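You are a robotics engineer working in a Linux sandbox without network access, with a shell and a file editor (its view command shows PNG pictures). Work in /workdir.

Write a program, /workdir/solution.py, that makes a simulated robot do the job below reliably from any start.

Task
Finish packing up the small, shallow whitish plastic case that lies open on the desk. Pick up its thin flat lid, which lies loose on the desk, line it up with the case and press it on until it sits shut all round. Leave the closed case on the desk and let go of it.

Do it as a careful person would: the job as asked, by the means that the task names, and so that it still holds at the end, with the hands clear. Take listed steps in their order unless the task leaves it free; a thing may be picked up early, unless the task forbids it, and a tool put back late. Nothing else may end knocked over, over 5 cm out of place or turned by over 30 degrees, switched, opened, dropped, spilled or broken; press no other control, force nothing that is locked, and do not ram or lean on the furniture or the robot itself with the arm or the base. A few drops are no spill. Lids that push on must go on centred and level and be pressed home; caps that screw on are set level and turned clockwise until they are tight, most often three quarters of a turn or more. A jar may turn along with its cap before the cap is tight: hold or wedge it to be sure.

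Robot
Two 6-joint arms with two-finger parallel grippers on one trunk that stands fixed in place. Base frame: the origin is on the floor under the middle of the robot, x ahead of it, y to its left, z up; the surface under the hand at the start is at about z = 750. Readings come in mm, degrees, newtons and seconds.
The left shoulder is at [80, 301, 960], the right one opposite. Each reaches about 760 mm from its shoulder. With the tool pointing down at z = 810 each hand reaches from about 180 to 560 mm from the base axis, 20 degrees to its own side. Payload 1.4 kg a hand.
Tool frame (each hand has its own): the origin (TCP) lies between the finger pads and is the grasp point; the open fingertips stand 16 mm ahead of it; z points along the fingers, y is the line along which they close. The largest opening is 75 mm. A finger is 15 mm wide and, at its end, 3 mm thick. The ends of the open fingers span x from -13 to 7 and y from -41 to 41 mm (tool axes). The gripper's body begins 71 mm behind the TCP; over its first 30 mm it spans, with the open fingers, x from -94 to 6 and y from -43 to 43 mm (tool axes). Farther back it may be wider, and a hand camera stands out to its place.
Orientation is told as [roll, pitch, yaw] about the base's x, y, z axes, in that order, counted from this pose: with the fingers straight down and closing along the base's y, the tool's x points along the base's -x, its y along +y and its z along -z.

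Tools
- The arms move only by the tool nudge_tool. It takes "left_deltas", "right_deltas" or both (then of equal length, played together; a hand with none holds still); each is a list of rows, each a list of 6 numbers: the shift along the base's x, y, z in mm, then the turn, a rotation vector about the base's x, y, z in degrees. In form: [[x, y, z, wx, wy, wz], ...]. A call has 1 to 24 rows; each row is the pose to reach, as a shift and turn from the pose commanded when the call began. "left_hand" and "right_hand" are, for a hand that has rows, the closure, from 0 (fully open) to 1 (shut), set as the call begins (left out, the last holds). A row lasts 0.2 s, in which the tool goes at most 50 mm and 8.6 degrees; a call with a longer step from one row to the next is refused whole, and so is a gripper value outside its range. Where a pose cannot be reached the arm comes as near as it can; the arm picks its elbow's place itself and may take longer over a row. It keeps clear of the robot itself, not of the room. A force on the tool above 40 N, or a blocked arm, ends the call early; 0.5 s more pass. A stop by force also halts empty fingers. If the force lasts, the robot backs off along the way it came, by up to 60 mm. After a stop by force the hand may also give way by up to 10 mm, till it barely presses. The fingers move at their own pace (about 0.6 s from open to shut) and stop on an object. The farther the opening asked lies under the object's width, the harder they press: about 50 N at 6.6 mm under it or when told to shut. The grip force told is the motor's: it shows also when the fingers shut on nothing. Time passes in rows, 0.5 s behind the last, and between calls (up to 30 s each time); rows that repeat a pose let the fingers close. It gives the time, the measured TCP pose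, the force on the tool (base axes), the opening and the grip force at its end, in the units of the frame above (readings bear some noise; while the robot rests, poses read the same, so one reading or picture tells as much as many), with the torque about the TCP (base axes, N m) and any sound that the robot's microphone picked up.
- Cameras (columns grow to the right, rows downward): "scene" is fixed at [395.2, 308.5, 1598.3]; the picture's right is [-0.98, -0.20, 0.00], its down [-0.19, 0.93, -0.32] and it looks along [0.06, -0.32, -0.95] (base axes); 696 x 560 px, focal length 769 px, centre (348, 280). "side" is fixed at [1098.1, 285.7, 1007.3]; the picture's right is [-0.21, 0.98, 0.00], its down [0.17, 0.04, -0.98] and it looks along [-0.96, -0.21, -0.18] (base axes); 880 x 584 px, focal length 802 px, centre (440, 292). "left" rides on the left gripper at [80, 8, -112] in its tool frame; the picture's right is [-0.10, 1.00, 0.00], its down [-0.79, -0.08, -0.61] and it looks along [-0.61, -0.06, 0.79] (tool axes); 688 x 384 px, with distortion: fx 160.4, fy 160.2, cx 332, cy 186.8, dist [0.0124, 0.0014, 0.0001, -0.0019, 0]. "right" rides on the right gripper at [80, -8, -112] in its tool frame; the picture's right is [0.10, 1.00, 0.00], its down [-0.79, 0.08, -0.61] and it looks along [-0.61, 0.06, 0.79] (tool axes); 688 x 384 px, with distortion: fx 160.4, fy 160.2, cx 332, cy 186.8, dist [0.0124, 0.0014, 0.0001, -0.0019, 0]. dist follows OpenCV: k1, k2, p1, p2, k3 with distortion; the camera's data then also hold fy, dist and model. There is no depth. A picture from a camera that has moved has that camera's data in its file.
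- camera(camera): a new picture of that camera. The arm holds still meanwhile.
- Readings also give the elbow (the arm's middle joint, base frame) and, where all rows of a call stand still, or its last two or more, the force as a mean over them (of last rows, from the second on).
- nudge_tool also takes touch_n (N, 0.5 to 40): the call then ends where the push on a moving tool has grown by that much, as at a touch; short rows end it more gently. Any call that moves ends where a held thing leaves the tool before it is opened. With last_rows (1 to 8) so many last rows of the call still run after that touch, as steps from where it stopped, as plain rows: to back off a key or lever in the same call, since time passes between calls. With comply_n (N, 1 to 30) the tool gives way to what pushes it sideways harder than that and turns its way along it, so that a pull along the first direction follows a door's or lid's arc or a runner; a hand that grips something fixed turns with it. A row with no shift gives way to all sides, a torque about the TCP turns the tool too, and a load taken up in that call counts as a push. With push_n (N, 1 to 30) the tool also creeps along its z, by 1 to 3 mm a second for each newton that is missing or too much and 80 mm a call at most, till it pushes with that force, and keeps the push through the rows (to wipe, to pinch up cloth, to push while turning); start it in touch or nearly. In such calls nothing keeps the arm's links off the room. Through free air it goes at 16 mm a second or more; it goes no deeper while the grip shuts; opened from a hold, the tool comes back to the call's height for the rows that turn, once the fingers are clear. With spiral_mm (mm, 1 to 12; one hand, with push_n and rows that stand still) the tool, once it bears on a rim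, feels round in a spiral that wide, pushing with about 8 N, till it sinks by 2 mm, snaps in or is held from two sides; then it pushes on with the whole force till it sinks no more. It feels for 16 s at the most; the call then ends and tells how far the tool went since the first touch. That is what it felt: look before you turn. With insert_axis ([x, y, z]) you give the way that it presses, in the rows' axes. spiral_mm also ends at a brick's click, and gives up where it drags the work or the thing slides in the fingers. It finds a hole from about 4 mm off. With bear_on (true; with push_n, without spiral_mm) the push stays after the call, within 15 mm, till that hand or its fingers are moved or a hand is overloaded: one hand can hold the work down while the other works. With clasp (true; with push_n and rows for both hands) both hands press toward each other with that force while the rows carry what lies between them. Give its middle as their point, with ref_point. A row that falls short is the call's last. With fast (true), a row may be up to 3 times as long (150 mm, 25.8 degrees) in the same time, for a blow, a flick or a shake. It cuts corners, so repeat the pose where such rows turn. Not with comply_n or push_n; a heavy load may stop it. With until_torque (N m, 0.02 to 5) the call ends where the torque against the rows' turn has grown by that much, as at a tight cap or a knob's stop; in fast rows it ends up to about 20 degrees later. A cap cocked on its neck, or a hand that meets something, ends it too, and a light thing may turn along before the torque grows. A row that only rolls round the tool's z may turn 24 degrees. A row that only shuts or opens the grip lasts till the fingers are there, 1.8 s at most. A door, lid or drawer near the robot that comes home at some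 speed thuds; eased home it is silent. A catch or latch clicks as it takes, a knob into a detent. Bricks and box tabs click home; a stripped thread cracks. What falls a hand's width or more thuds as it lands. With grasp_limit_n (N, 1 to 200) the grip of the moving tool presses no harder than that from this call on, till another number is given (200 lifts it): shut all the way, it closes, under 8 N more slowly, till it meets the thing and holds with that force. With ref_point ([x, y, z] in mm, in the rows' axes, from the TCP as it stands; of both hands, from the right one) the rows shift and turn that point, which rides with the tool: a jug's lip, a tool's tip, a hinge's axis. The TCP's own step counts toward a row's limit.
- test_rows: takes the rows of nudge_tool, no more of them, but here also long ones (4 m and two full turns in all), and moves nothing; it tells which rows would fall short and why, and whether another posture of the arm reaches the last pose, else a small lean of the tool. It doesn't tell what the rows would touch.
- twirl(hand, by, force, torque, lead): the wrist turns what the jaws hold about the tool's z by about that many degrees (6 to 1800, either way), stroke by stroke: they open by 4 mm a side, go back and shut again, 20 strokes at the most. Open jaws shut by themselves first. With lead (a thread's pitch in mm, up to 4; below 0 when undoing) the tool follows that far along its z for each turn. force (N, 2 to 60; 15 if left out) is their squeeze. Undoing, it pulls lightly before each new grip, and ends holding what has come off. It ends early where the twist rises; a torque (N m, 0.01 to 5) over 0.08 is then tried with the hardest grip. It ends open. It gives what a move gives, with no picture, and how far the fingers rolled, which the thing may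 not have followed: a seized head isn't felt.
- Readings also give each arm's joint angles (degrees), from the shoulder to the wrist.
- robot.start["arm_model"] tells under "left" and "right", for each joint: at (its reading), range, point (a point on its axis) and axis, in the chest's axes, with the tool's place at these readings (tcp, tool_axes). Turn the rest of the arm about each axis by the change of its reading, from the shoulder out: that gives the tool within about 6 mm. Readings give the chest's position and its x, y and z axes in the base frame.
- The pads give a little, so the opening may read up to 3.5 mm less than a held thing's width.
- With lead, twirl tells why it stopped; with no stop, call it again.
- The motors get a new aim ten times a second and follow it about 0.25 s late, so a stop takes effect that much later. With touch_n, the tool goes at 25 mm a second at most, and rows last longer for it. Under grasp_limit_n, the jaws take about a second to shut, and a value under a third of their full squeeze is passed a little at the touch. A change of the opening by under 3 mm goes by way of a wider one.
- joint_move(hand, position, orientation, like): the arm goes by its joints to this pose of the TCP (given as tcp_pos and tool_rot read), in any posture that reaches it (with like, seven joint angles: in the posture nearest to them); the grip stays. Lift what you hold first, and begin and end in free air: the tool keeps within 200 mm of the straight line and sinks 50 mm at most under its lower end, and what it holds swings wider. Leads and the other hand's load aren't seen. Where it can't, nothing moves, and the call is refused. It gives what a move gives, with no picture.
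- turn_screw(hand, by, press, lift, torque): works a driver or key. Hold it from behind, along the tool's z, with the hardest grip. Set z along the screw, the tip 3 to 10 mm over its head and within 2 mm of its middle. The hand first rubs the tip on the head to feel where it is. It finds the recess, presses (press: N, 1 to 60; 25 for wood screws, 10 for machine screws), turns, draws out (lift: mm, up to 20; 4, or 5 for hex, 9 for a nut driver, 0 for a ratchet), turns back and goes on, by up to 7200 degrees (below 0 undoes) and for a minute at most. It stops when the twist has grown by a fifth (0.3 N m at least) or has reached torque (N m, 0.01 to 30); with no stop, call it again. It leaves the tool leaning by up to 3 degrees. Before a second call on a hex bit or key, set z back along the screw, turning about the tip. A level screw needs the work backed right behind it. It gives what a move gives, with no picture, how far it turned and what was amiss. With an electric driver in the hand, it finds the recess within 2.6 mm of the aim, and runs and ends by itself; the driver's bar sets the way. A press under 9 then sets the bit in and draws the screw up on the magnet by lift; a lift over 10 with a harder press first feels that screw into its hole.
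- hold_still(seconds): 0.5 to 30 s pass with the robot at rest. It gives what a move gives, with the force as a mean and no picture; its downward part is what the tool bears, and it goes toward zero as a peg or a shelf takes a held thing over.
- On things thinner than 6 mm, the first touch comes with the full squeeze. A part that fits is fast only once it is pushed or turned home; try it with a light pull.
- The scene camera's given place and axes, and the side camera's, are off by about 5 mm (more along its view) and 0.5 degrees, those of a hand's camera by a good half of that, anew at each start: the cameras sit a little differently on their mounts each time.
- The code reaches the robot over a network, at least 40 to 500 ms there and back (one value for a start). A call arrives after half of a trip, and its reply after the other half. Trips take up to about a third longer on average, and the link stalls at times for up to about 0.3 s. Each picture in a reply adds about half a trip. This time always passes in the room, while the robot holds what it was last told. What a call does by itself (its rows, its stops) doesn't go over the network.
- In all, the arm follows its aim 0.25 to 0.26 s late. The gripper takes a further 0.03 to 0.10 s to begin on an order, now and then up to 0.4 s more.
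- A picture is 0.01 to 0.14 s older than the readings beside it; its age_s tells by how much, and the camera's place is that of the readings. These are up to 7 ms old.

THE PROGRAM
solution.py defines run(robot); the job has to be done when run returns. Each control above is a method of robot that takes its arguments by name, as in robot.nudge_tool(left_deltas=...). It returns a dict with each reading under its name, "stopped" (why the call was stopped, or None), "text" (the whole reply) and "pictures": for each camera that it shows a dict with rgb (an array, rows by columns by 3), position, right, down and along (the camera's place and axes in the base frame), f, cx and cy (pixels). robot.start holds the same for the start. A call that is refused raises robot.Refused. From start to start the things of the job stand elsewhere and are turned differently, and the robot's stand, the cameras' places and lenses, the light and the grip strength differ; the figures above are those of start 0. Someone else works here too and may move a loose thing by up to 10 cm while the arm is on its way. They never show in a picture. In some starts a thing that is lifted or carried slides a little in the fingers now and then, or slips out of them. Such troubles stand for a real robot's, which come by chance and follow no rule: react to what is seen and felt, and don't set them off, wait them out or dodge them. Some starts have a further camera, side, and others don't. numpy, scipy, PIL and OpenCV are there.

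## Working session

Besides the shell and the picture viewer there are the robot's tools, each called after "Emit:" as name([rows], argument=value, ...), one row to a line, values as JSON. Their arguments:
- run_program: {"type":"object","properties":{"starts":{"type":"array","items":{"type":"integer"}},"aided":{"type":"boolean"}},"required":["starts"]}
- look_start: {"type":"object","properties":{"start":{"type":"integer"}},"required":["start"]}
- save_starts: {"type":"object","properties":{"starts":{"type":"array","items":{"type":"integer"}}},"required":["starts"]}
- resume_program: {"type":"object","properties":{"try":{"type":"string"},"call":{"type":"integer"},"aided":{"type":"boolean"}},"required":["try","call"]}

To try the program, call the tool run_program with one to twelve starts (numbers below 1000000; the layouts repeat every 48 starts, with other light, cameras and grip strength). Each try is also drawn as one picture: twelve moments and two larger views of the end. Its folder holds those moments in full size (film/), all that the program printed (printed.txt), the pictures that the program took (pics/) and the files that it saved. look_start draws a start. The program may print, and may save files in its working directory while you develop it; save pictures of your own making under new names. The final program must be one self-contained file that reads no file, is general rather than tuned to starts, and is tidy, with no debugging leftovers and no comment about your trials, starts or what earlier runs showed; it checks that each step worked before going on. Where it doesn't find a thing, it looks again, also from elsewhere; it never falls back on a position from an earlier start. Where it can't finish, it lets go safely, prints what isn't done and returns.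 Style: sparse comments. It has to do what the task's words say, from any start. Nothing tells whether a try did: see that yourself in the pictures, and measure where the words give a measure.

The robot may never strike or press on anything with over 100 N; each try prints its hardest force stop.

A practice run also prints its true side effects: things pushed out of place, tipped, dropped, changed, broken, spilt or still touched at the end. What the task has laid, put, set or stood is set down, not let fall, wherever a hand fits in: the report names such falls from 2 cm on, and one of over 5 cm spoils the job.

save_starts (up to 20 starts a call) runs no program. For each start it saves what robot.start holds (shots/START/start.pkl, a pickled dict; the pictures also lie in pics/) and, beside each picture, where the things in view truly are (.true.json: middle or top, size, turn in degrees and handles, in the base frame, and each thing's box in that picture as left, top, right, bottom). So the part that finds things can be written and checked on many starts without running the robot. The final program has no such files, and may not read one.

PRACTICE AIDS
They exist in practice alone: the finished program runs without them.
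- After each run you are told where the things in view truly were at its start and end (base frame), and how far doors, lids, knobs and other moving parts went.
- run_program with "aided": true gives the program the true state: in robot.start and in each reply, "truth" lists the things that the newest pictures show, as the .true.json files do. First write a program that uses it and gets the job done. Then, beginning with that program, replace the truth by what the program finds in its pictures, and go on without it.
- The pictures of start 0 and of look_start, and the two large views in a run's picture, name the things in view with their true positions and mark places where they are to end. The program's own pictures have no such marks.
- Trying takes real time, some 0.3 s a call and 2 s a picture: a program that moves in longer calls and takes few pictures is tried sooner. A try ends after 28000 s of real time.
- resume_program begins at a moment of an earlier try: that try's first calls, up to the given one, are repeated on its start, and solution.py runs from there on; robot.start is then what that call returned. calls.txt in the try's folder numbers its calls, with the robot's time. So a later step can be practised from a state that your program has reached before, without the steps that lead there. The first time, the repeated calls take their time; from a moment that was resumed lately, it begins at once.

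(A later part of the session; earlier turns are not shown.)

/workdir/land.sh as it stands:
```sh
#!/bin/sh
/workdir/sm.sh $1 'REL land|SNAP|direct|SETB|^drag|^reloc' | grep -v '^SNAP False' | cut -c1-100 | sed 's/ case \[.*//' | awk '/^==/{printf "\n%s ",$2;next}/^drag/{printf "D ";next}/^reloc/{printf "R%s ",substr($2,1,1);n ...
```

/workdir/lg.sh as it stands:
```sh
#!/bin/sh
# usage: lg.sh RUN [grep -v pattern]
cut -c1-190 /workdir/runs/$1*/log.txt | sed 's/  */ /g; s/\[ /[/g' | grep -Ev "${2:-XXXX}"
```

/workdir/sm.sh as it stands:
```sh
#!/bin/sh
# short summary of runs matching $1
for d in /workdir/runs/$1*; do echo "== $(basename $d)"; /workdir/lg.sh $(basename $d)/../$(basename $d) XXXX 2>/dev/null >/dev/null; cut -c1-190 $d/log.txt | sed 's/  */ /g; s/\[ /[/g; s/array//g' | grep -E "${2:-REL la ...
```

Emit:
run_program(starts=[531948,104311,488000,559403,481903,756629,497164,291075,757359,743741,277489,90129], aided=true)

```text
start 531948: the program ran to its end; ended at 109 s after 50 calls; force stops 0; side effects: none; picture: runs/046_start531948/film.png
truly, at the start (base frame, mm): small plastic case middle [605.0, -10.0, 756.0], turned 152.0 degrees; pen middle [537.0, -184.0, 755.0], turned -65.0 degrees; plastic case lid middle [438.0, -14.0, 752.0], turned -135.0 degrees; stubby screwdriver middle [594.0, -113.0, 766.0], turned -25.0 degrees; computer mouse middle [615.0, -361.0, 769.0], turned -129.0 degrees; right control key middle [673.0, -241.0, 775.0], slid to -0.0 (shut 0.0, open 4.0); menu key middle [688.0, -222.0, 775.0], slid to -0.0 (shut 0.0, open 4.0); cereal bowl middle [495.0, -509.0, 784.0], turned -135.0 degrees; right shift key middle [697.0, -241.0, 776.0], slid to -0.0 (shut 0.0, open 4.0); function key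 middle [703.0, -203.0, 775.0], slid to -0.0 (shut 0.0, open 4.0); enter key middle [709.0, -257.0, 776.0], slid to -0.0 (shut 0.0, open 4.0); right alt key middle [717.0, -185.0, 775.0], slid to -0.0 (shut 0.0, open 4.0); slash key middle [719.0, -213.0, 775.0], slid to -0.0 (shut 0.0, open 4.0); kitchen scale middle [247.0, -559.0, 759.0], turned -135.0 degrees; backslash key middle [720.0, -274.0, 777.0], slid to -0.0 (shut 0.0, open 4.0); quote key middle [728.0, -232.0, 776.0], slid to -0.0 (shut 0.0, open 4.0)
truly, at the end (base frame, mm): small plastic case middle [435.0, -102.0, 756.0], turned -175.0 degrees; plastic case lid middle [435.0, -102.0, 763.0], turned -176.0 degrees; pen middle [537.0, -184.0, 755.0], turned -65.0 degrees; stubby screwdriver middle [594.0, -113.0, 766.0], turned -25.0 degrees; right control key middle [673.0, -241.0, 775.0], slid to -0.0 (shut 0.0, open 4.0); menu key middle [688.0, -222.0, 775.0], slid to -0.0 (shut 0.0, open 4.0); function key middle [703.0, -203.0, 775.0], slid to -0.0 (shut 0.0, open 4.0); computer mouse middle [615.0, -361.0, 769.0], turned -129.0 degrees; right shift key middle [697.0, -241.0, 776.0], slid to -0.0 (shut 0.0, open 4.0); right alt key middle [717.0, -185.0, 775.0], slid to -0.0 (shut 0.0, open 4.0); enter key middle [709.0, -257.0, 776.0], slid to -0.0 (shut 0.0, open 4.0); space key middle [761.0, -129.0, 775.0], slid to -0.0 (shut 0.0, open 4.0); open bracket key middle [746.0, -240.0, 777.0], slid to -0.0 (shut 0.0, open 4.0); n key middle [766.0, -153.0, 775.0], slid to -0.0 (shut 0.0, open 4.0); backspace key middle [738.0, -282.0, 778.0], slid to -0.0 (shut 0.0, open 4.0); equals key middle [755.0, -260.0, 778.0], slid to -0.0 (shut 0.0, open 4.0)
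truly, parts that move: right control key slides from 0 (shut) to 4 (open) mm: -0 at the start, -0 to -0 on the way, -0 at the end; menu key slides from 0 (shut) to 4 (open) mm: -0 at the start, -0 to -0 on the way, -0 at the end; right shift key slides from 0 (shut) to 4 (open) mm: -0 at the start, -0 to -0 on the way, -0 at the end; function key slides from 0 (shut) to 4 (open) mm: -0 at the start, -0 to -0 on the way, -0 at the end; enter key slides from 0 (shut) to 4 (open) mm: -0 at the start, -0 to -0 on the way, -0 at the end; right alt key slides from 0 (shut) to 4 (open) mm: -0 at the start, -0 to -0 on the way, -0 at the end; slash key slides from 0 (shut) to 4 (open) mm: -0 at the start, -0 to -0 on the way, -0 at the end; backslash key slides from 0 (shut) to 4 (open) mm: -0 at the start, -0 to -0 on the way, -0 at the end
The case is shut.

start 104311: the program ran to its end; ended at 213 s after 106 calls; force stops 0; side effects: none; picture: runs/046_start104311/film.png
truly, at the start (base frame, mm): small plastic case middle [718.0, 52.0, 756.0], turned 66.0 degrees; plastic case lid middle [474.0, -49.0, 752.0], turned -135.0 degrees; pen middle [573.0, -219.0, 755.0], turned -65.0 degrees; stubby screwdriver middle [629.0, -148.0, 766.0], turned -25.0 degrees
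truly, at the end (base frame, mm): small plastic case middle [447.0, -6.0, 756.0], turned 37.0 degrees; plastic case lid middle [447.0, -6.0, 763.0], turned -143.0 degrees; stubby screwdriver middle [629.0, -148.0, 766.0], turned -25.0 degrees; pen middle [573.0, -219.0, 755.0], turned -65.0 degrees; right control key middle [709.0, -276.0, 775.0], slid to -0.0 (shut 0.0, open 4.0); menu key middle [723.0, -257.0, 775.0], slid to -0.0 (shut 0.0, open 4.0); function key middle [738.0, -239.0, 775.0], slid to -0.0 (shut 0.0, open 4.0); right alt key middle [753.0, -220.0, 775.0], slid to -0.0 (shut 0.0, open 4.0); right shift key middle [732.0, -277.0, 776.0], slid to -0.0 (shut 0.0, open 4.0); slash key middle [754.0, -249.0, 775.0], slid to -0.0 (shut 0.0, open 4.0); full stop key middle [766.0, -234.0, 775.0], slid to -0.0 (shut 0.0, open 4.0); space key middle [796.0, -164.0, 775.0], slid to -0.0 (shut 0.0, open 4.0); comma key middle [778.0, -219.0, 775.0], slid to -0.0 (shut 0.0, open 4.0)
truly, parts that move: dock power button slides from 0 (shut) to 2 (open) mm: -0 at the start, -0 to -0 on the way, -0 at the end; dock copy button slides from 0 (shut) to 2 (open) mm: -0 at the start, -0 to -0 on the way, -0 at the end; left control key slides from 0 (shut) to 4 (open) mm: -0 at the start, -0 to -0 on the way, -0 at the end; system key slides from 0 (shut) to 4 (open) mm: -0 at the start, -0 to -0 on the way, -0 at the end; left alt key slides from 0 (shut) to 4 (open) mm: -0 at the start, -0 to -0 on the way, -0 at the end; left shift key slides from 0 (shut) to 4 (open) mm: -0 at the start, -0 to -0 on the way, -0 at the end; z key slides from 0 (shut) to 4 (open) mm: -0 at the start, -0 to -0 on the way, -0 at the end; x key slides from 0 (shut) to 4 (open) mm: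 -0 at the start, -0 to -0 on the way, -0 at the end
Setback: the case is not where it was.
The case is shut.

start 488000: the program ran to its end; ended at 133 s after 59 calls; force stops 0; side effects: none; picture: runs/046_start488000/film.png
truly, at the start (base frame, mm): small plastic case middle [629.0, -3.0, 756.0], turned 78.0 degrees; plastic case lid middle [474.0, -49.0, 752.0], turned -135.0 degrees; pen middle [573.0, -219.0, 755.0], turned -65.0 degrees; stubby screwdriver middle [629.0, -148.0, 766.0], turned -25.0 degrees
truly, at the end (base frame, mm): small plastic case middle [401.0, 4.0, 756.0], turned 40.0 degrees; plastic case lid middle [401.0, 4.0, 763.0], turned -139.0 degrees; stubby screwdriver middle [629.0, -148.0, 766.0], turned -25.0 degrees; pen middle [573.0, -219.0, 755.0], turned -65.0 degrees; right control key middle [709.0, -276.0, 775.0], slid to -0.0 (shut 0.0, open 4.0)
truly, parts that move: kitchen scale tare button slides from 0 (shut) to 2 (open) mm: -0 at the start, -0 to -0 on the way, -0 at the end; dock power button slides from 0 (shut) to 2 (open) mm: -0 at the start, -0 to -0 on the way, -0 at the end; dock copy button slides from 0 (shut) to 2 (open) mm: -0 at the start, -0 to -0 on the way, -0 at the end; space key slides from 0 (shut) to 4 (open) mm: -0 at the start, -0 to -0 on the way, -0 at the end; left alt key slides from 0 (shut) to 4 (open) mm: -0 at the start, -0 to -0 on the way, -0 at the end; system key slides from 0 (shut) to 4 (open) mm: -0 at the start, -0 to -0 on the way, -0 at the end; right alt key slides from 0 (shut) to 4 (open) mm: -0 at the start, -0 to -0 on the way, -0 at the end; left control key slides from 0 (shut) to 4 (open) mm: -0 at the start, -0 to -0 on the way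, -0 at the end
Setback: the case is not where it was.
The case is shut.

start 559403: the program ran to its end; ended at 52 s after 32 calls; force stops 0; side effects: none; picture: runs/046_start559403/film.png
truly, at the start (base frame, mm): small plastic case middle [547.0, -62.0, 756.0], turned 45.0 degrees; plastic case lid middle [474.0, -49.0, 752.0], turned -135.0 degrees; pen middle [573.0, -219.0, 755.0], turned -65.0 degrees; stubby screwdriver middle [629.0, -148.0, 766.0], turned -25.0 degrees; computer mouse middle [651.0, -396.0, 769.0], turned -129.0 degrees; cereal bowl middle [530.0, -544.0, 784.0], turned -135.0 degrees; right control key middle [709.0, -276.0, 775.0], slid to -0.0 (shut 0.0, open 4.0); kitchen scale middle [283.0, -594.0, 759.0], turned -135.0 degrees; kitchen scale tare button middle [183.0, -572.0, 769.0], slid to -0.0 (shut 0.0, open 2.0); menu key middle [723.0, -258.0, 775.0], slid to -0.0 (shut 0.0, open 4.0); right shift key middle [732.0, -277.0, 776.0], slid to -0.0 (shut 0.0, open 4.0); function key middle [738.0, -239.0, 775.0], slid to -0.0 (shut 0.0, open 4.0)
truly, at the end (base frame, mm): small plastic case middle [546.0, -61.0, 756.0], turned 45.0 degrees; plastic case lid middle [546.0, -61.0, 763.0], turned -135.0 degrees; stubby screwdriver middle [629.0, -148.0, 766.0], turned -25.0 degrees; pen middle [573.0, -219.0, 755.0], turned -65.0 degrees; right control key middle [709.0, -276.0, 775.0], slid to -0.0 (shut 0.0, open 4.0); menu key middle [723.0, -258.0, 775.0], slid to -0.0 (shut 0.0, open 4.0); function key middle [738.0, -239.0, 775.0], slid to -0.0 (shut 0.0, open 4.0); right alt key middle [752.0, -220.0, 775.0], slid to -0.0 (shut 0.0, open 4.0); right shift key middle [732.0, -277.0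, 776.0], slid to -0.0 (shut 0.0, open 4.0); slash key middle [754.0, -249.0, 775.0], slid to -0.0 (shut 0.0, open 4.0); full stop key middle [766.0, -234.0, 775.0], slid to -0.0 (shut 0.0, open 4.0); comma key middle [778.0, -219.0, 775.0], slid to -0.0 (shut 0.0, open 4.0); space key middle [796.0, -164.0, 775.0], slid to -0.0 (shut 0.0, open 4.0); m key middle [789.0, -204.0, 775.0], slid to -0.0 (shut 0.0, open 4.0); enter key middle [744.0, -292.0, 776.0], slid to -0.0 (shut 0.0, open 4.0); quote key middle [763.0, -268.0, 776.0], slid to -0.0 (shut 0.0, open 4.0)
truly, parts that move: right control key slides from 0 (shut) to 4 (open) mm: -0 at the start, -0 to -0 on the way, -0 at the end; kitchen scale tare button slides from 0 (shut) to 2 (open) mm: -0 at the start, -0 to -0 on the way, -0 at the end; menu key slides from 0 (shut) to 4 (open) mm: -0 at the start, -0 to -0 on the way, -0 at the end; right shift key slides from 0 (shut) to 4 (open) mm: -0 at the start, -0 to -0 on the way, -0 at the end; function key slides from 0 (shut) to 4 (open) mm: -0 at the start, -0 to -0 on the way, -0 at the end; dock power button slides from 0 (shut) to 2 (open) mm: -0 at the start, -0 to -0 on the way, -0 at the end; dock copy button slides from 0 (shut) to 2 (open) mm: -0 at the start, -0 to -0 on the way, -0 at the end; right alt key slides from 0 (shut) to 4 (open) mm: -0 at the start, -0 to -0 on the way, -0 at the end
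The case is shut.

start 481903: the program ran to its end; ended at 336 s after 160 calls; force stops 0; side effects: none; picture: runs/046_start481903/film.png
truly, at the start (base frame, mm): small plastic case middle [747.0, 170.0, 756.0], turned 10.0 degrees; plastic case lid middle [544.0, -49.0, 752.0], turned -135.0 degrees; pen middle [643.0, -219.0, 755.0], turned -65.0 degrees; stubby screwdriver middle [700.0, -148.0, 766.0], turned -25.0 degrees
truly, at the end (base frame, mm): small plastic case middle [542.0, 87.0, 756.0], turned -22.0 degrees; plastic case lid middle [542.0, 87.0, 763.0], turned 157.0 degrees; kitchen scale tare button middle [254.0, -572.0, 769.0], slid to -0.0 (shut 0.0, open 2.0); kitchen scale middle [354.0, -594.0, 759.0], turned -135.0 degrees; stubby screwdriver middle [700.0, -148.0, 766.0], turned -25.0 degrees; cereal bowl middle [601.0, -544.0, 784.0], turned -135.0 degrees; drive dock middle [552.0, -693.0, 776.0], turned -135.0 degrees; pen middle [643.0, -219.0, 755.0], turned -65.0 degrees
truly, parts that move: kitchen scale tare button slides from 0 (shut) to 2 (open) mm: -0 at the start, -0 to -0 on the way, -0 at the end; dock copy button slides from 0 (shut) to 2 (open) mm: -0 at the start, -0 to -0 on the way, -0 at the end; dock power button slides from 0 (shut) to 2 (open) mm: -0 at the start, -0 to -0 on the way, -0 at the end; left control key slides from 0 (shut) to 4 (open) mm: -0 at the start, -0 to -0 on the way, -0 at the end; system key slides from 0 (shut) to 4 (open) mm: -0 at the start, -0 to -0 on the way, -0 at the end; left alt key slides from 0 (shut) to 4 (open) mm: -0 at the start, -0 to -0 on the way, -0 at the end; left shift key slides from 0 (shut) to 4 (open) mm: -0 at the start,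 -0 to -0 on the way, -0 at the end; z key slides from 0 (shut) to 4 (open) mm: -0 at the start, -0 to -0 on the way, -0 at the end
The case is shut.

start 756629: the program ran to its end; ended at 99 s after 49 calls; force stops 0; side effects: none; picture: runs/046_start756629/film.png
truly, at the start (base frame, mm): small plastic case middle [588.0, 18.0, 756.0], turned 133.0 degrees; plastic case lid middle [474.0, -49.0, 752.0], turned -135.0 degrees; pen middle [573.0, -219.0, 755.0], turned -65.0 degrees; stubby screwdriver middle [629.0, -148.0, 766.0], turned -25.0 degrees
truly, at the end (base frame, mm): small plastic case middle [417.0, 10.0, 756.0], turned -156.0 degrees; plastic case lid middle [417.0, 10.0, 763.0], turned -157.0 degrees; stubby screwdriver middle [629.0, -148.0, 766.0], turned -25.0 degrees; pen middle [573.0, -219.0, 755.0], turned -65.0 degrees; right control key middle [709.0, -276.0, 775.0], slid to -0.0 (shut 0.0, open 4.0); menu key middle [723.0, -257.0, 775.0], slid to -0.0 (shut 0.0, open 4.0)
truly, parts that move: kitchen scale tare button slides from 0 (shut) to 2 (open) mm: -0 at the start, -0 to -0 on the way, -0 at the end; dock power button slides from 0 (shut) to 2 (open) mm: -0 at the start, -0 to -0 on the way, -0 at the end; dock copy button slides from 0 (shut) to 2 (open) mm: -0 at the start, -0 to -0 on the way, -0 at the end; space key slides from 0 (shut) to 4 (open) mm: -0 at the start, -0 to -0 on the way, -0 at the end; left alt key slides from 0 (shut) to 4 (open) mm: -0 at the start, -0 to -0 on the way, -0 at the end; system key slides from 0 (shut) to 4 (open) mm: -0 at the start, -0 to -0 on the way, -0 at the end; right alt key slides from 0 (shut) to 4 (open) mm: -0 at the start, -0 to -0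 on the way, -0 at the end; left control key slides from 0 (shut) to 4 (open) mm: -0 at the start, -0 to -0 on the way, -0 at the end
The case is shut.

start 497164: the program ran to its end; ended at 93 s after 49 calls; force stops 0; side effects: none; picture: runs/046_start497164/film.png
truly, at the start (base frame, mm): small plastic case middle [547.0, 91.0, 756.0], turned 152.0 degrees; plastic case lid middle [509.0, -85.0, 752.0], turned -135.0 degrees; pen middle [608.0, -255.0, 755.0], turned -65.0 degrees; stubby screwdriver middle [665.0, -184.0, 766.0], turned -25.0 degrees
truly, at the end (base frame, mm): small plastic case middle [426.0, -48.0, 756.0], turned -169.0 degrees; plastic case lid middle [426.0, -48.0, 763.0], turned -168.0 degrees; pen middle [608.0, -255.0, 755.0], turned -65.0 degrees; stubby screwdriver middle [665.0, -184.0, 766.0], turned -25.0 degrees
truly, parts that move: kitchen scale tare button slides from 0 (shut) to 2 (open) mm: -0 at the start, -0 to -0 on the way, -0 at the end; dock power button slides from 0 (shut) to 2 (open) mm: -0 at the start, -0 to -0 on the way, -0 at the end; dock copy button slides from 0 (shut) to 2 (open) mm: -0 at the start, -0 to -0 on the way, -0 at the end; space key slides from 0 (shut) to 4 (open) mm: -0 at the start, -0 to -0 on the way, -0 at the end; right control key slides from 0 (shut) to 4 (open) mm: -0 at the start, -0 to -0 on the way, -0 at the end; function key slides from 0 (shut) to 4 (open) mm: -0 at the start, -0 to -0 on the way, -0 at the end; menu key slides from 0 (shut) to 4 (open) mm: -0 at the start, -0 to -0 on the way, -0 at the end; right alt key slides from 0 (shut) to 4 (open) mm: -0 at the start, -0 to -0 on the way, -0 at the end
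The case is shut.

start 291075: the program ran to its end; ended at 103 s after 49 calls; force stops 0; side effects: none; picture: runs/046_start291075/film.png
truly, at the start (base frame, mm): small plastic case middle [610.0, 42.0, 756.0], turned -137.0 degrees; plastic case lid middle [474.0, -49.0, 752.0], turned -135.0 degrees; pen middle [573.0, -219.0, 755.0], turned -65.0 degrees; stubby screwdriver middle [629.0, -148.0, 766.0], turned -25.0 degrees; right alt key middle [752.0, -220.0, 775.0], slid to -0.0 (shut 0.0, open 4.0); cereal bowl middle [530.0, -544.0, 784.0], turned -135.0 degrees
truly, at the end (base frame, mm): small plastic case middle [418.0, 18.0, 756.0], turned -138.0 degrees; plastic case lid middle [418.0, 18.0, 763.0], turned -138.0 degrees; stubby screwdriver middle [629.0, -148.0, 766.0], turned -25.0 degrees; pen middle [573.0, -219.0, 755.0], turned -65.0 degrees; right control key middle [709.0, -276.0, 775.0], slid to -0.0 (shut 0.0, open 4.0)
truly, parts that move: right alt key slides from 0 (shut) to 4 (open) mm: -0 at the start, -0 to -0 on the way, -0 at the end; kitchen scale tare button slides from 0 (shut) to 2 (open) mm: -0 at the start, -0 to -0 on the way, -0 at the end; dock power button slides from 0 (shut) to 2 (open) mm: -0 at the start, -0 to -0 on the way, -0 at the end; dock copy button slides from 0 (shut) to 2 (open) mm: -0 at the start, -0 to -0 on the way, -0 at the end; left alt key slides from 0 (shut) to 4 (open) mm: -0 at the start, -0 to -0 on the way, -0 at the end; space key slides from 0 (shut) to 4 (open) mm: -0 at the start, -0 to -0 on the way, -0 at the end; system key slides from 0 (shut) to 4 (open) mm: -0 at the start, -0 to -0 on the way, -0 at the end; function key slides from 0 (shut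) to 4 (open) mm: -0 at the start, -0 to -0 on the way, -0 at the end
The case is shut.

start 757359: the program ran to its end; ended at 97 s after 50 calls; force stops 0; side effects: none; picture: runs/046_start757359/film.png
truly, at the start (base frame, mm): small plastic case middle [635.0, 30.0, 756.0], turned -41.0 degrees; plastic case lid middle [509.0, -14.0, 752.0], turned -135.0 degrees; pen middle [608.0, -184.0, 755.0], turned -65.0 degrees
truly, at the end (base frame, mm): small plastic case middle [508.0, -108.0, 756.0], turned 6.0 degrees; plastic case lid middle [508.0, -108.0, 763.0], turned -174.0 degrees; pen middle [608.0, -184.0, 755.0], turned -65.0 degrees; stubby screwdriver middle [665.0, -113.0, 766.0], turned -25.0 degrees; right control key middle [744.0, -241.0, 775.0], slid to -0.0 (shut 0.0, open 4.0); menu key middle [759.0, -222.0, 775.0], slid to -0.0 (shut 0.0, open 4.0); computer mouse middle [686.0, -360.0, 769.0], turned -129.0 degrees; function key middle [773.0, -203.0, 775.0], slid to -0.0 (shut 0.0, open 4.0); right shift key middle [768.0, -241.0, 776.0], slid to -0.0 (shut 0.0, open 4.0); right alt key middle [788.0, -185.0, 775.0], slid to -0.0 (shut 0.0, open 4.0); space key middle [832.0, -128.0, 775.0], slid to -0.0 (shut 0.0, open 4.0); cereal bowl middle [566.0, -509.0, 784.0], turned -135.0 degrees; keyboard middle [863.0, -168.0, 760.0], turned -128.0 degrees
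truly, parts that move: kitchen scale tare button slides from 0 (shut) to 2 (open) mm: -0 at the start, -0 to -0 on the way, -0 at the end; dock copy button slides from 0 (shut) to 2 (open) mm: -0 at the start, -0 to -0 on the way, -0 at the end; dock power button slides from 0 (shut) to 2 (open) mm: -0 at the start, -0 to -0 on the way, -0 at the end; space key slides from 0 (shut) to 4 (open) mm: -0 at the start, -0 to -0 on the way, -0 at the end; left alt key slides from 0 (shut) to 4 (open) mm: -0 at the start, -0 to -0 on the way, -0 at the end; right alt key slides from 0 (shut) to 4 (open) mm: -0 at the start, -0 to -0 on the way, -0 at the end; system key slides from 0 (shut) to 4 (open) mm: -0 at the start, -0 to -0 on the way, -0 at the end; function key slides from 0 (shut) to 4 (open) mm: -0 at the start, -0 to -0 on the way, -0 at the end
The case is shut.

start 743741: the program ran to its end; ended at 219 s after 113 calls; force stops 0; side effects: none; picture: runs/046_start743741/film.png
truly, at the start (base frame, mm): small plastic case middle [735.0, 58.0, 756.0], turned -106.0 degrees; plastic case lid middle [509.0, -14.0, 752.0], turned -135.0 degrees; pen middle [608.0, -184.0, 755.0], turned -65.0 degrees
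truly, at the end (base frame, mm): small plastic case middle [532.0, -103.0, 756.0], turned -159.0 degrees; plastic case lid middle [532.0, -103.0, 763.0], turned -159.0 degrees; pen middle [608.0, -184.0, 755.0], turned -65.0 degrees; stubby screwdriver middle [665.0, -113.0, 766.0], turned -25.0 degrees; right control key middle [744.0, -241.0, 775.0], slid to -0.0 (shut 0.0, open 4.0); menu key middle [759.0, -222.0, 775.0], slid to -0.0 (shut 0.0, open 4.0); function key middle [773.0, -203.0, 775.0], slid to -0.0 (shut 0.0, open 4.0); right shift key middle [768.0, -241.0, 776.0], slid to -0.0 (shut 0.0, open 4.0); computer mouse middle [686.0, -360.0, 769.0], turned -129.0 degrees; right alt key middle [788.0, -185.0, 775.0], slid to -0.0 (shut 0.0, open 4.0); slash key middle [790.0, -213.0, 775.0], slid to -0.0 (shut 0.0, open 4.0); enter key middle [780.0, -257.0, 776.0], slid to -0.0 (shut 0.0, open 4.0); full stop key middle [801.0, -198.0, 775.0], slid to -0.0 (shut 0.0, open 4.0); quote key middle [799.0, -232.0, 776.0], slid to -0.0 (shut 0.0, open 4.0); comma key middle [813.0, -183.0, 775.0], slid to -0.0 (shut 0.0, open 4.0); semicolon key middle [811.0, -217.0, 776.0], slid to -0.0 (shut 0.0, open 4.0)
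truly, parts that move: kitchen scale tare button slides from 0 (shut) to 2 (open) mm: -0 at the start, -0 to -0 on the way, -0 at the end; dock copy button slides from 0 (shut) to 2 (open) mm: -0 at the start, -0 to -0 on the way, -0 at the end; dock power button slides from 0 (shut) to 2 (open) mm: -0 at the start, -0 to -0 on the way, -0 at the end; left alt key slides from 0 (shut) to 4 (open) mm: -0 at the start, -0 to -0 on the way, -0 at the end; system key slides from 0 (shut) to 4 (open) mm: -0 at the start, -0 to -0 on the way, -0 at the end; left control key slides from 0 (shut) to 4 (open) mm: -0 at the start, -0 to -0 on the way, -0 at the end; space key slides from 0 (shut) to 4 (open) mm: -0 at the start, -0 to -0 on the way, -0 at the end; z key slides from 0 (shut) to 4 (open) mm: -0 at the start, -0 to -0 on the way, -0 at the end
The case is shut.

start 277489: the program ran to its end; ended at 124 s after 65 calls; force stops 0; side effects: none; picture: runs/046_start277489/film.png
truly, at the start (base frame, mm): small plastic case middle [684.0, 20.0, 756.0], turned -49.0 degrees; plastic case lid middle [438.0, -85.0, 752.0], turned -135.0 degrees; pen middle [537.0, -254.0, 755.0], turned -65.0 degrees; stubby screwdriver middle [594.0, -184.0, 766.0], turned -25.0 degrees
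truly, at the end (base frame, mm): small plastic case middle [494.0, -2.0, 756.0], turned 14.0 degrees; plastic case lid middle [494.0, -2.0, 763.0], turned -165.0 degrees; stubby screwdriver middle [594.0, -184.0, 766.0], turned -25.0 degrees; pen middle [537.0, -254.0, 755.0], turned -65.0 degrees; right alt key middle [717.0, -255.0, 775.0], slid to -0.0 (shut 0.0, open 4.0); function key middle [703.0, -274.0, 775.0], slid to -0.0 (shut 0.0, open 4.0); menu key middle [688.0, -293.0, 775.0], slid to -0.0 (shut 0.0, open 4.0); space key middle [761.0, -199.0, 775.0], slid to -0.0 (shut 0.0, open 4.0); right control key middle [673.0, -311.0, 775.0], slid to -0.0 (shut 0.0, open 4.0); comma key middle [742.0, -254.0, 775.0], slid to -0.0 (shut 0.0, open 4.0); full stop key middle [731.0, -269.0, 775.0], slid to -0.0 (shut 0.0, open 4.0); m key middle [754.0, -239.0, 775.0], slid to -0.0 (shut 0.0, open 4.0); slash key middle [719.0, -284.0, 775.0], slid to -0.0 (shut 0.0, open 4.0); n key middle [766.0, -224.0, 775.0], slid to -0.0 (shut 0.0, open 4.0); right shift key middle [697.0, -312.0, 776.0], slid to -0.0 (shut 0.0, open 4.0); b key middle [777.0, -209.0, 775.0], slid to -0.0 (shut 0.0, open 4.0)
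truly, parts that move: kitchen scale tare button slides from 0 (shut) to 2 (open) mm: -0 at the start, -0 to -0 on the way, -0 at the end; dock power button slides from 0 (shut) to 2 (open) mm: -0 at the start, -0 to -0 on the way, -0 at the end; dock copy button slides from 0 (shut) to 2 (open) mm: -0 at the start, -0 to -0 on the way, -0 at the end; left control key slides from 0 (shut) to 4 (open) mm: -0 at the start, -0 to -0 on the way, -0 at the end; system key slides from 0 (shut) to 4 (open) mm: -0 at the start, -0 to -0 on the way, -0 at the end; left alt key slides from 0 (shut) to 4 (open) mm: -0 at the start, -0 to -0 on the way, -0 at the end; left shift key slides from 0 (shut) to 4 (open) mm: -0 at the start, -0 to -0 on the way, -0 at the end; z key slides from 0 (shut) to 4 (open) mm: -0 at the start, -0 to -0 on the way, -0 at the end
The case is shut.

start 90129: the program ran to its end; ended at 105 s after 50 calls; force stops 0; side effects: none; picture: runs/046_start90129/film.png
truly, at the start (base frame, mm): small plastic case middle [560.0, 133.0, 756.0], turned -69.0 degrees; plastic case lid middle [474.0, -49.0, 752.0], turned -135.0 degrees; pen middle [573.0, -219.0, 755.0], turned -65.0 degrees; stubby screwdriver middle [629.0, -148.0, 766.0], turned -25.0 degrees
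truly, at the end (base frame, mm): small plastic case middle [407.0, -6.0, 756.0], turned -140.0 degrees; plastic case lid middle [407.0, -6.0, 763.0], turned -140.0 degrees; stubby screwdriver middle [629.0, -148.0, 766.0], turned -25.0 degrees; pen middle [573.0, -219.0, 755.0], turned -65.0 degrees; right control key middle [709.0, -276.0, 775.0], slid to -0.0 (shut 0.0, open 4.0); menu key middle [723.0, -258.0, 775.0], slid to -0.0 (shut 0.0, open 4.0); function key middle [738.0, -239.0, 775.0], slid to -0.0 (shut 0.0, open 4.0)
truly, parts that move: kitchen scale tare button slides from 0 (shut) to 2 (open) mm: -0 at the start, -0 to -0 on the way, -0 at the end; dock power button slides from 0 (shut) to 2 (open) mm: -0 at the start, -0 to -0 on the way, -0 at the end; dock copy button slides from 0 (shut) to 2 (open) mm: -0 at the start, -0 to -0 on the way, -0 at the end; left alt key slides from 0 (shut) to 4 (open) mm: -0 at the start, -0 to -0 on the way, -0 at the end; system key slides from 0 (shut) to 4 (open) mm: -0 at the start, -0 to -0 on the way, -0 at the end; left control key slides from 0 (shut) to 4 (open) mm: -0 at the start, -0 to -0 on the way, -0 at the end; space key slides from 0 (shut) to 4 (open) mm: -0 at the start, -0 to -0 on the way, -0 at the end; z key slides from 0 (shut) to 4 (open) mm: -0 at the start, -0 to -0 on the way, -0 at the end
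The case is shut.
```

```bash
cd /workdir && ./land.sh 046; ./sm.sh 046_start481903 'survey|drag|TRUTH|down|reloc|direct|RIGHT|SETB|REL land|SNAP True|sight pile|FINAL|cost' | cut -c1-150
```

```text
046_start104311 D X D D Rc right[0.22. |  [0.1 -1.4 -0.9] T [6. 2.2 0.5] |  [0.3 -0.3 -1.2] T [0. -0. -0.5]  S14
046_start277489 D Rc right[0.14. |  [0.6 -0.4 -0. ] T [0. 0. -0.5]  S14
046_start291075 Rc right[0.6. |  [-0.9 -0.3 -0.5] T [0.7 0.7 -0.5]  S14
046_start481903 D D D Rc Rc Rl left[2.22. |  [-3.4 -0.5 -3.1] T [-3.1 -0.3 -0.5] |  [0.6 0.9 -3. ] T [-0. -0. 0.5]  S14
046_start488000 Rc X Rc right[0.6. |  [-0.1 0.4 -2. ] T [0.7 0.7 0.5]  S14
046_start497164 Rc right[0.10. |  [-1.8 -1. -0.8] T [-0. 0. 0.5]  S14
046_start531948 Rc right[0.6. |  [-0.2 0.9 -3.4] T [-0. -0. 0.5]  S14
046_start559403 right[0.20. |  [0.3 1.7 -0.4] T [0. -0. -0.5]  S14
046_start743741 D D D D Rc right[0.16. |  [-1.6 0.8 -1.4] T [-0. -0. -0.5]  S14
046_start756629 Rc right[0.6. |  [-0.7 -1.1 -1. ] T [-0.9 0.4 -0.5]  S14
046_start757359 Rc right[0.18. |  [-1.9 0.2 -2.9] T [0. -0. 0.5]  S20
046_start90129 Rc right[0.6. |  [-0.8 -0.9 -0.2] T [-0. -0. -0.5]  S14

== 046_start481903
survey {'lid': ([556.5, -59.6, 755. , 45. ]), 'case': ([762. , 159.7, 762. , 10. ])}
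drag case
 down [3. -1.5 1. -0.1 -0.9 0.1] 56
 TRUTH [([747.0, 170.0, 756.0], 10.0, 0), ([544.0, -49.0, 752.0], -135.0, 0)]
 TRUTH [([724.0, 172.0, 757.0], 6.0, 1), ([544.0, -49.0, 752.0], -135.0, 0)]
survey {'lid': ([556.5, -59.6, 755. , 45. ]), 'case': ([739., 161., 762., 5.])}
drag case
 down [2.9 -0.8 1.1 -0. -1. 0. ] 52
 TRUTH [([723.0, 172.0, 756.0], 6.0, 0), ([544.0, -49.0, 752.0], -135.0, 0)]
 TRUTH [([706.0, 174.0, 756.0], 5.0, 0), ([544.0, -49.0, 752.0], -135.0, 0)]
survey {'lid': ([556.5, -59.6, 755. , 45. ]), 'case': ([719.7, 163.4, 762. , 5. ])}
drag case
 down [1.9 -1.6 -0.4 -0.2 -0.8 -0.4] 49
 TRUTH [([705.0, 175.0, 756.0], 5.0, 0), ([544.0, -49.0, 752.0], -135.0, 0)]
 TRUTH [([664.0, 179.0, 757.0], -4.0, 2), ([544.0, -49.0, 752.0], -135.0, 0)]
survey {'lid': ([556.5, -59.6, 755. , 45. ])}
 cost case inf
 cost case inf
 cost case 64.0
relocate case left [0. 36. -0.] [555. 75. 762.] -24.457909364611183
 down [0.6 -0.8 -11.7 -0.1 -0.2 0.2] tilt 36.0
survey {'lid': ([556.5, -59.6, 755. , 45. ]), 'case': ([575.7, 64.7, 762. , 155. ])}
 cost case inf
 cost case inf
 cost case 52.8
relocate case left [2. 27. -0.] [555. 75. 762.] 155.5420906353888
 down [-1. -0.8 -13.3 0.1 0.1 -0.1] tilt 27.0
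survey {'lid': ([556.5, -59.6, 755. , 45. ]), 'case': ([554.3, 75.8, 762. , 158. ])}
 cost case inf
 cost case inf
 cost lid 51.2
relocate lid right [0. 21. -0.] [510. 0. 755.] -13.704759504608768
 down [0.5 0.1 -3. 0.1 -0.1 -0.2] tilt 25.0
survey {'lid': ([505.1, 3.6, 755. , 165. ]), 'case': ([554.3, 75.8, 762. , 158. ])}
direct left [2. 22. -0.] 24
 down [-0. -0.1 -1.5 0.1 0.1 -0.2] tilt 22.0
 REL land [-3.4 -0.5 -3.1] [-0.2 0.5 -0.1] TRUE [-3.1 -0.3 -0.5] yaw 0 tilt 2 case [541 86 756]
 REL land [0.6 0.9 -3. ] [-0.2 0.3 0.1] TRUE [-0. -0. 0.5] yaw -1 tilt 2 case [542 87 756]
SNAP True 14
 sight pile 1.0 [542.7 88.9 763.8] [-1. 0.5 155. ]
FINAL [([542.0, 87.0, 756.0], -22.0, 0), ([542.0, 87.0, 763.0], 157.0, 0)]
```

```bash
cd /workdir && sed -i 1d starts.txt; cp p3.py bak/p3_ctx6.py; cp p1.py bak/p1_ctx6.py; cp p2.py bak/p2_ctx6.py
```

```text
(no output)
```

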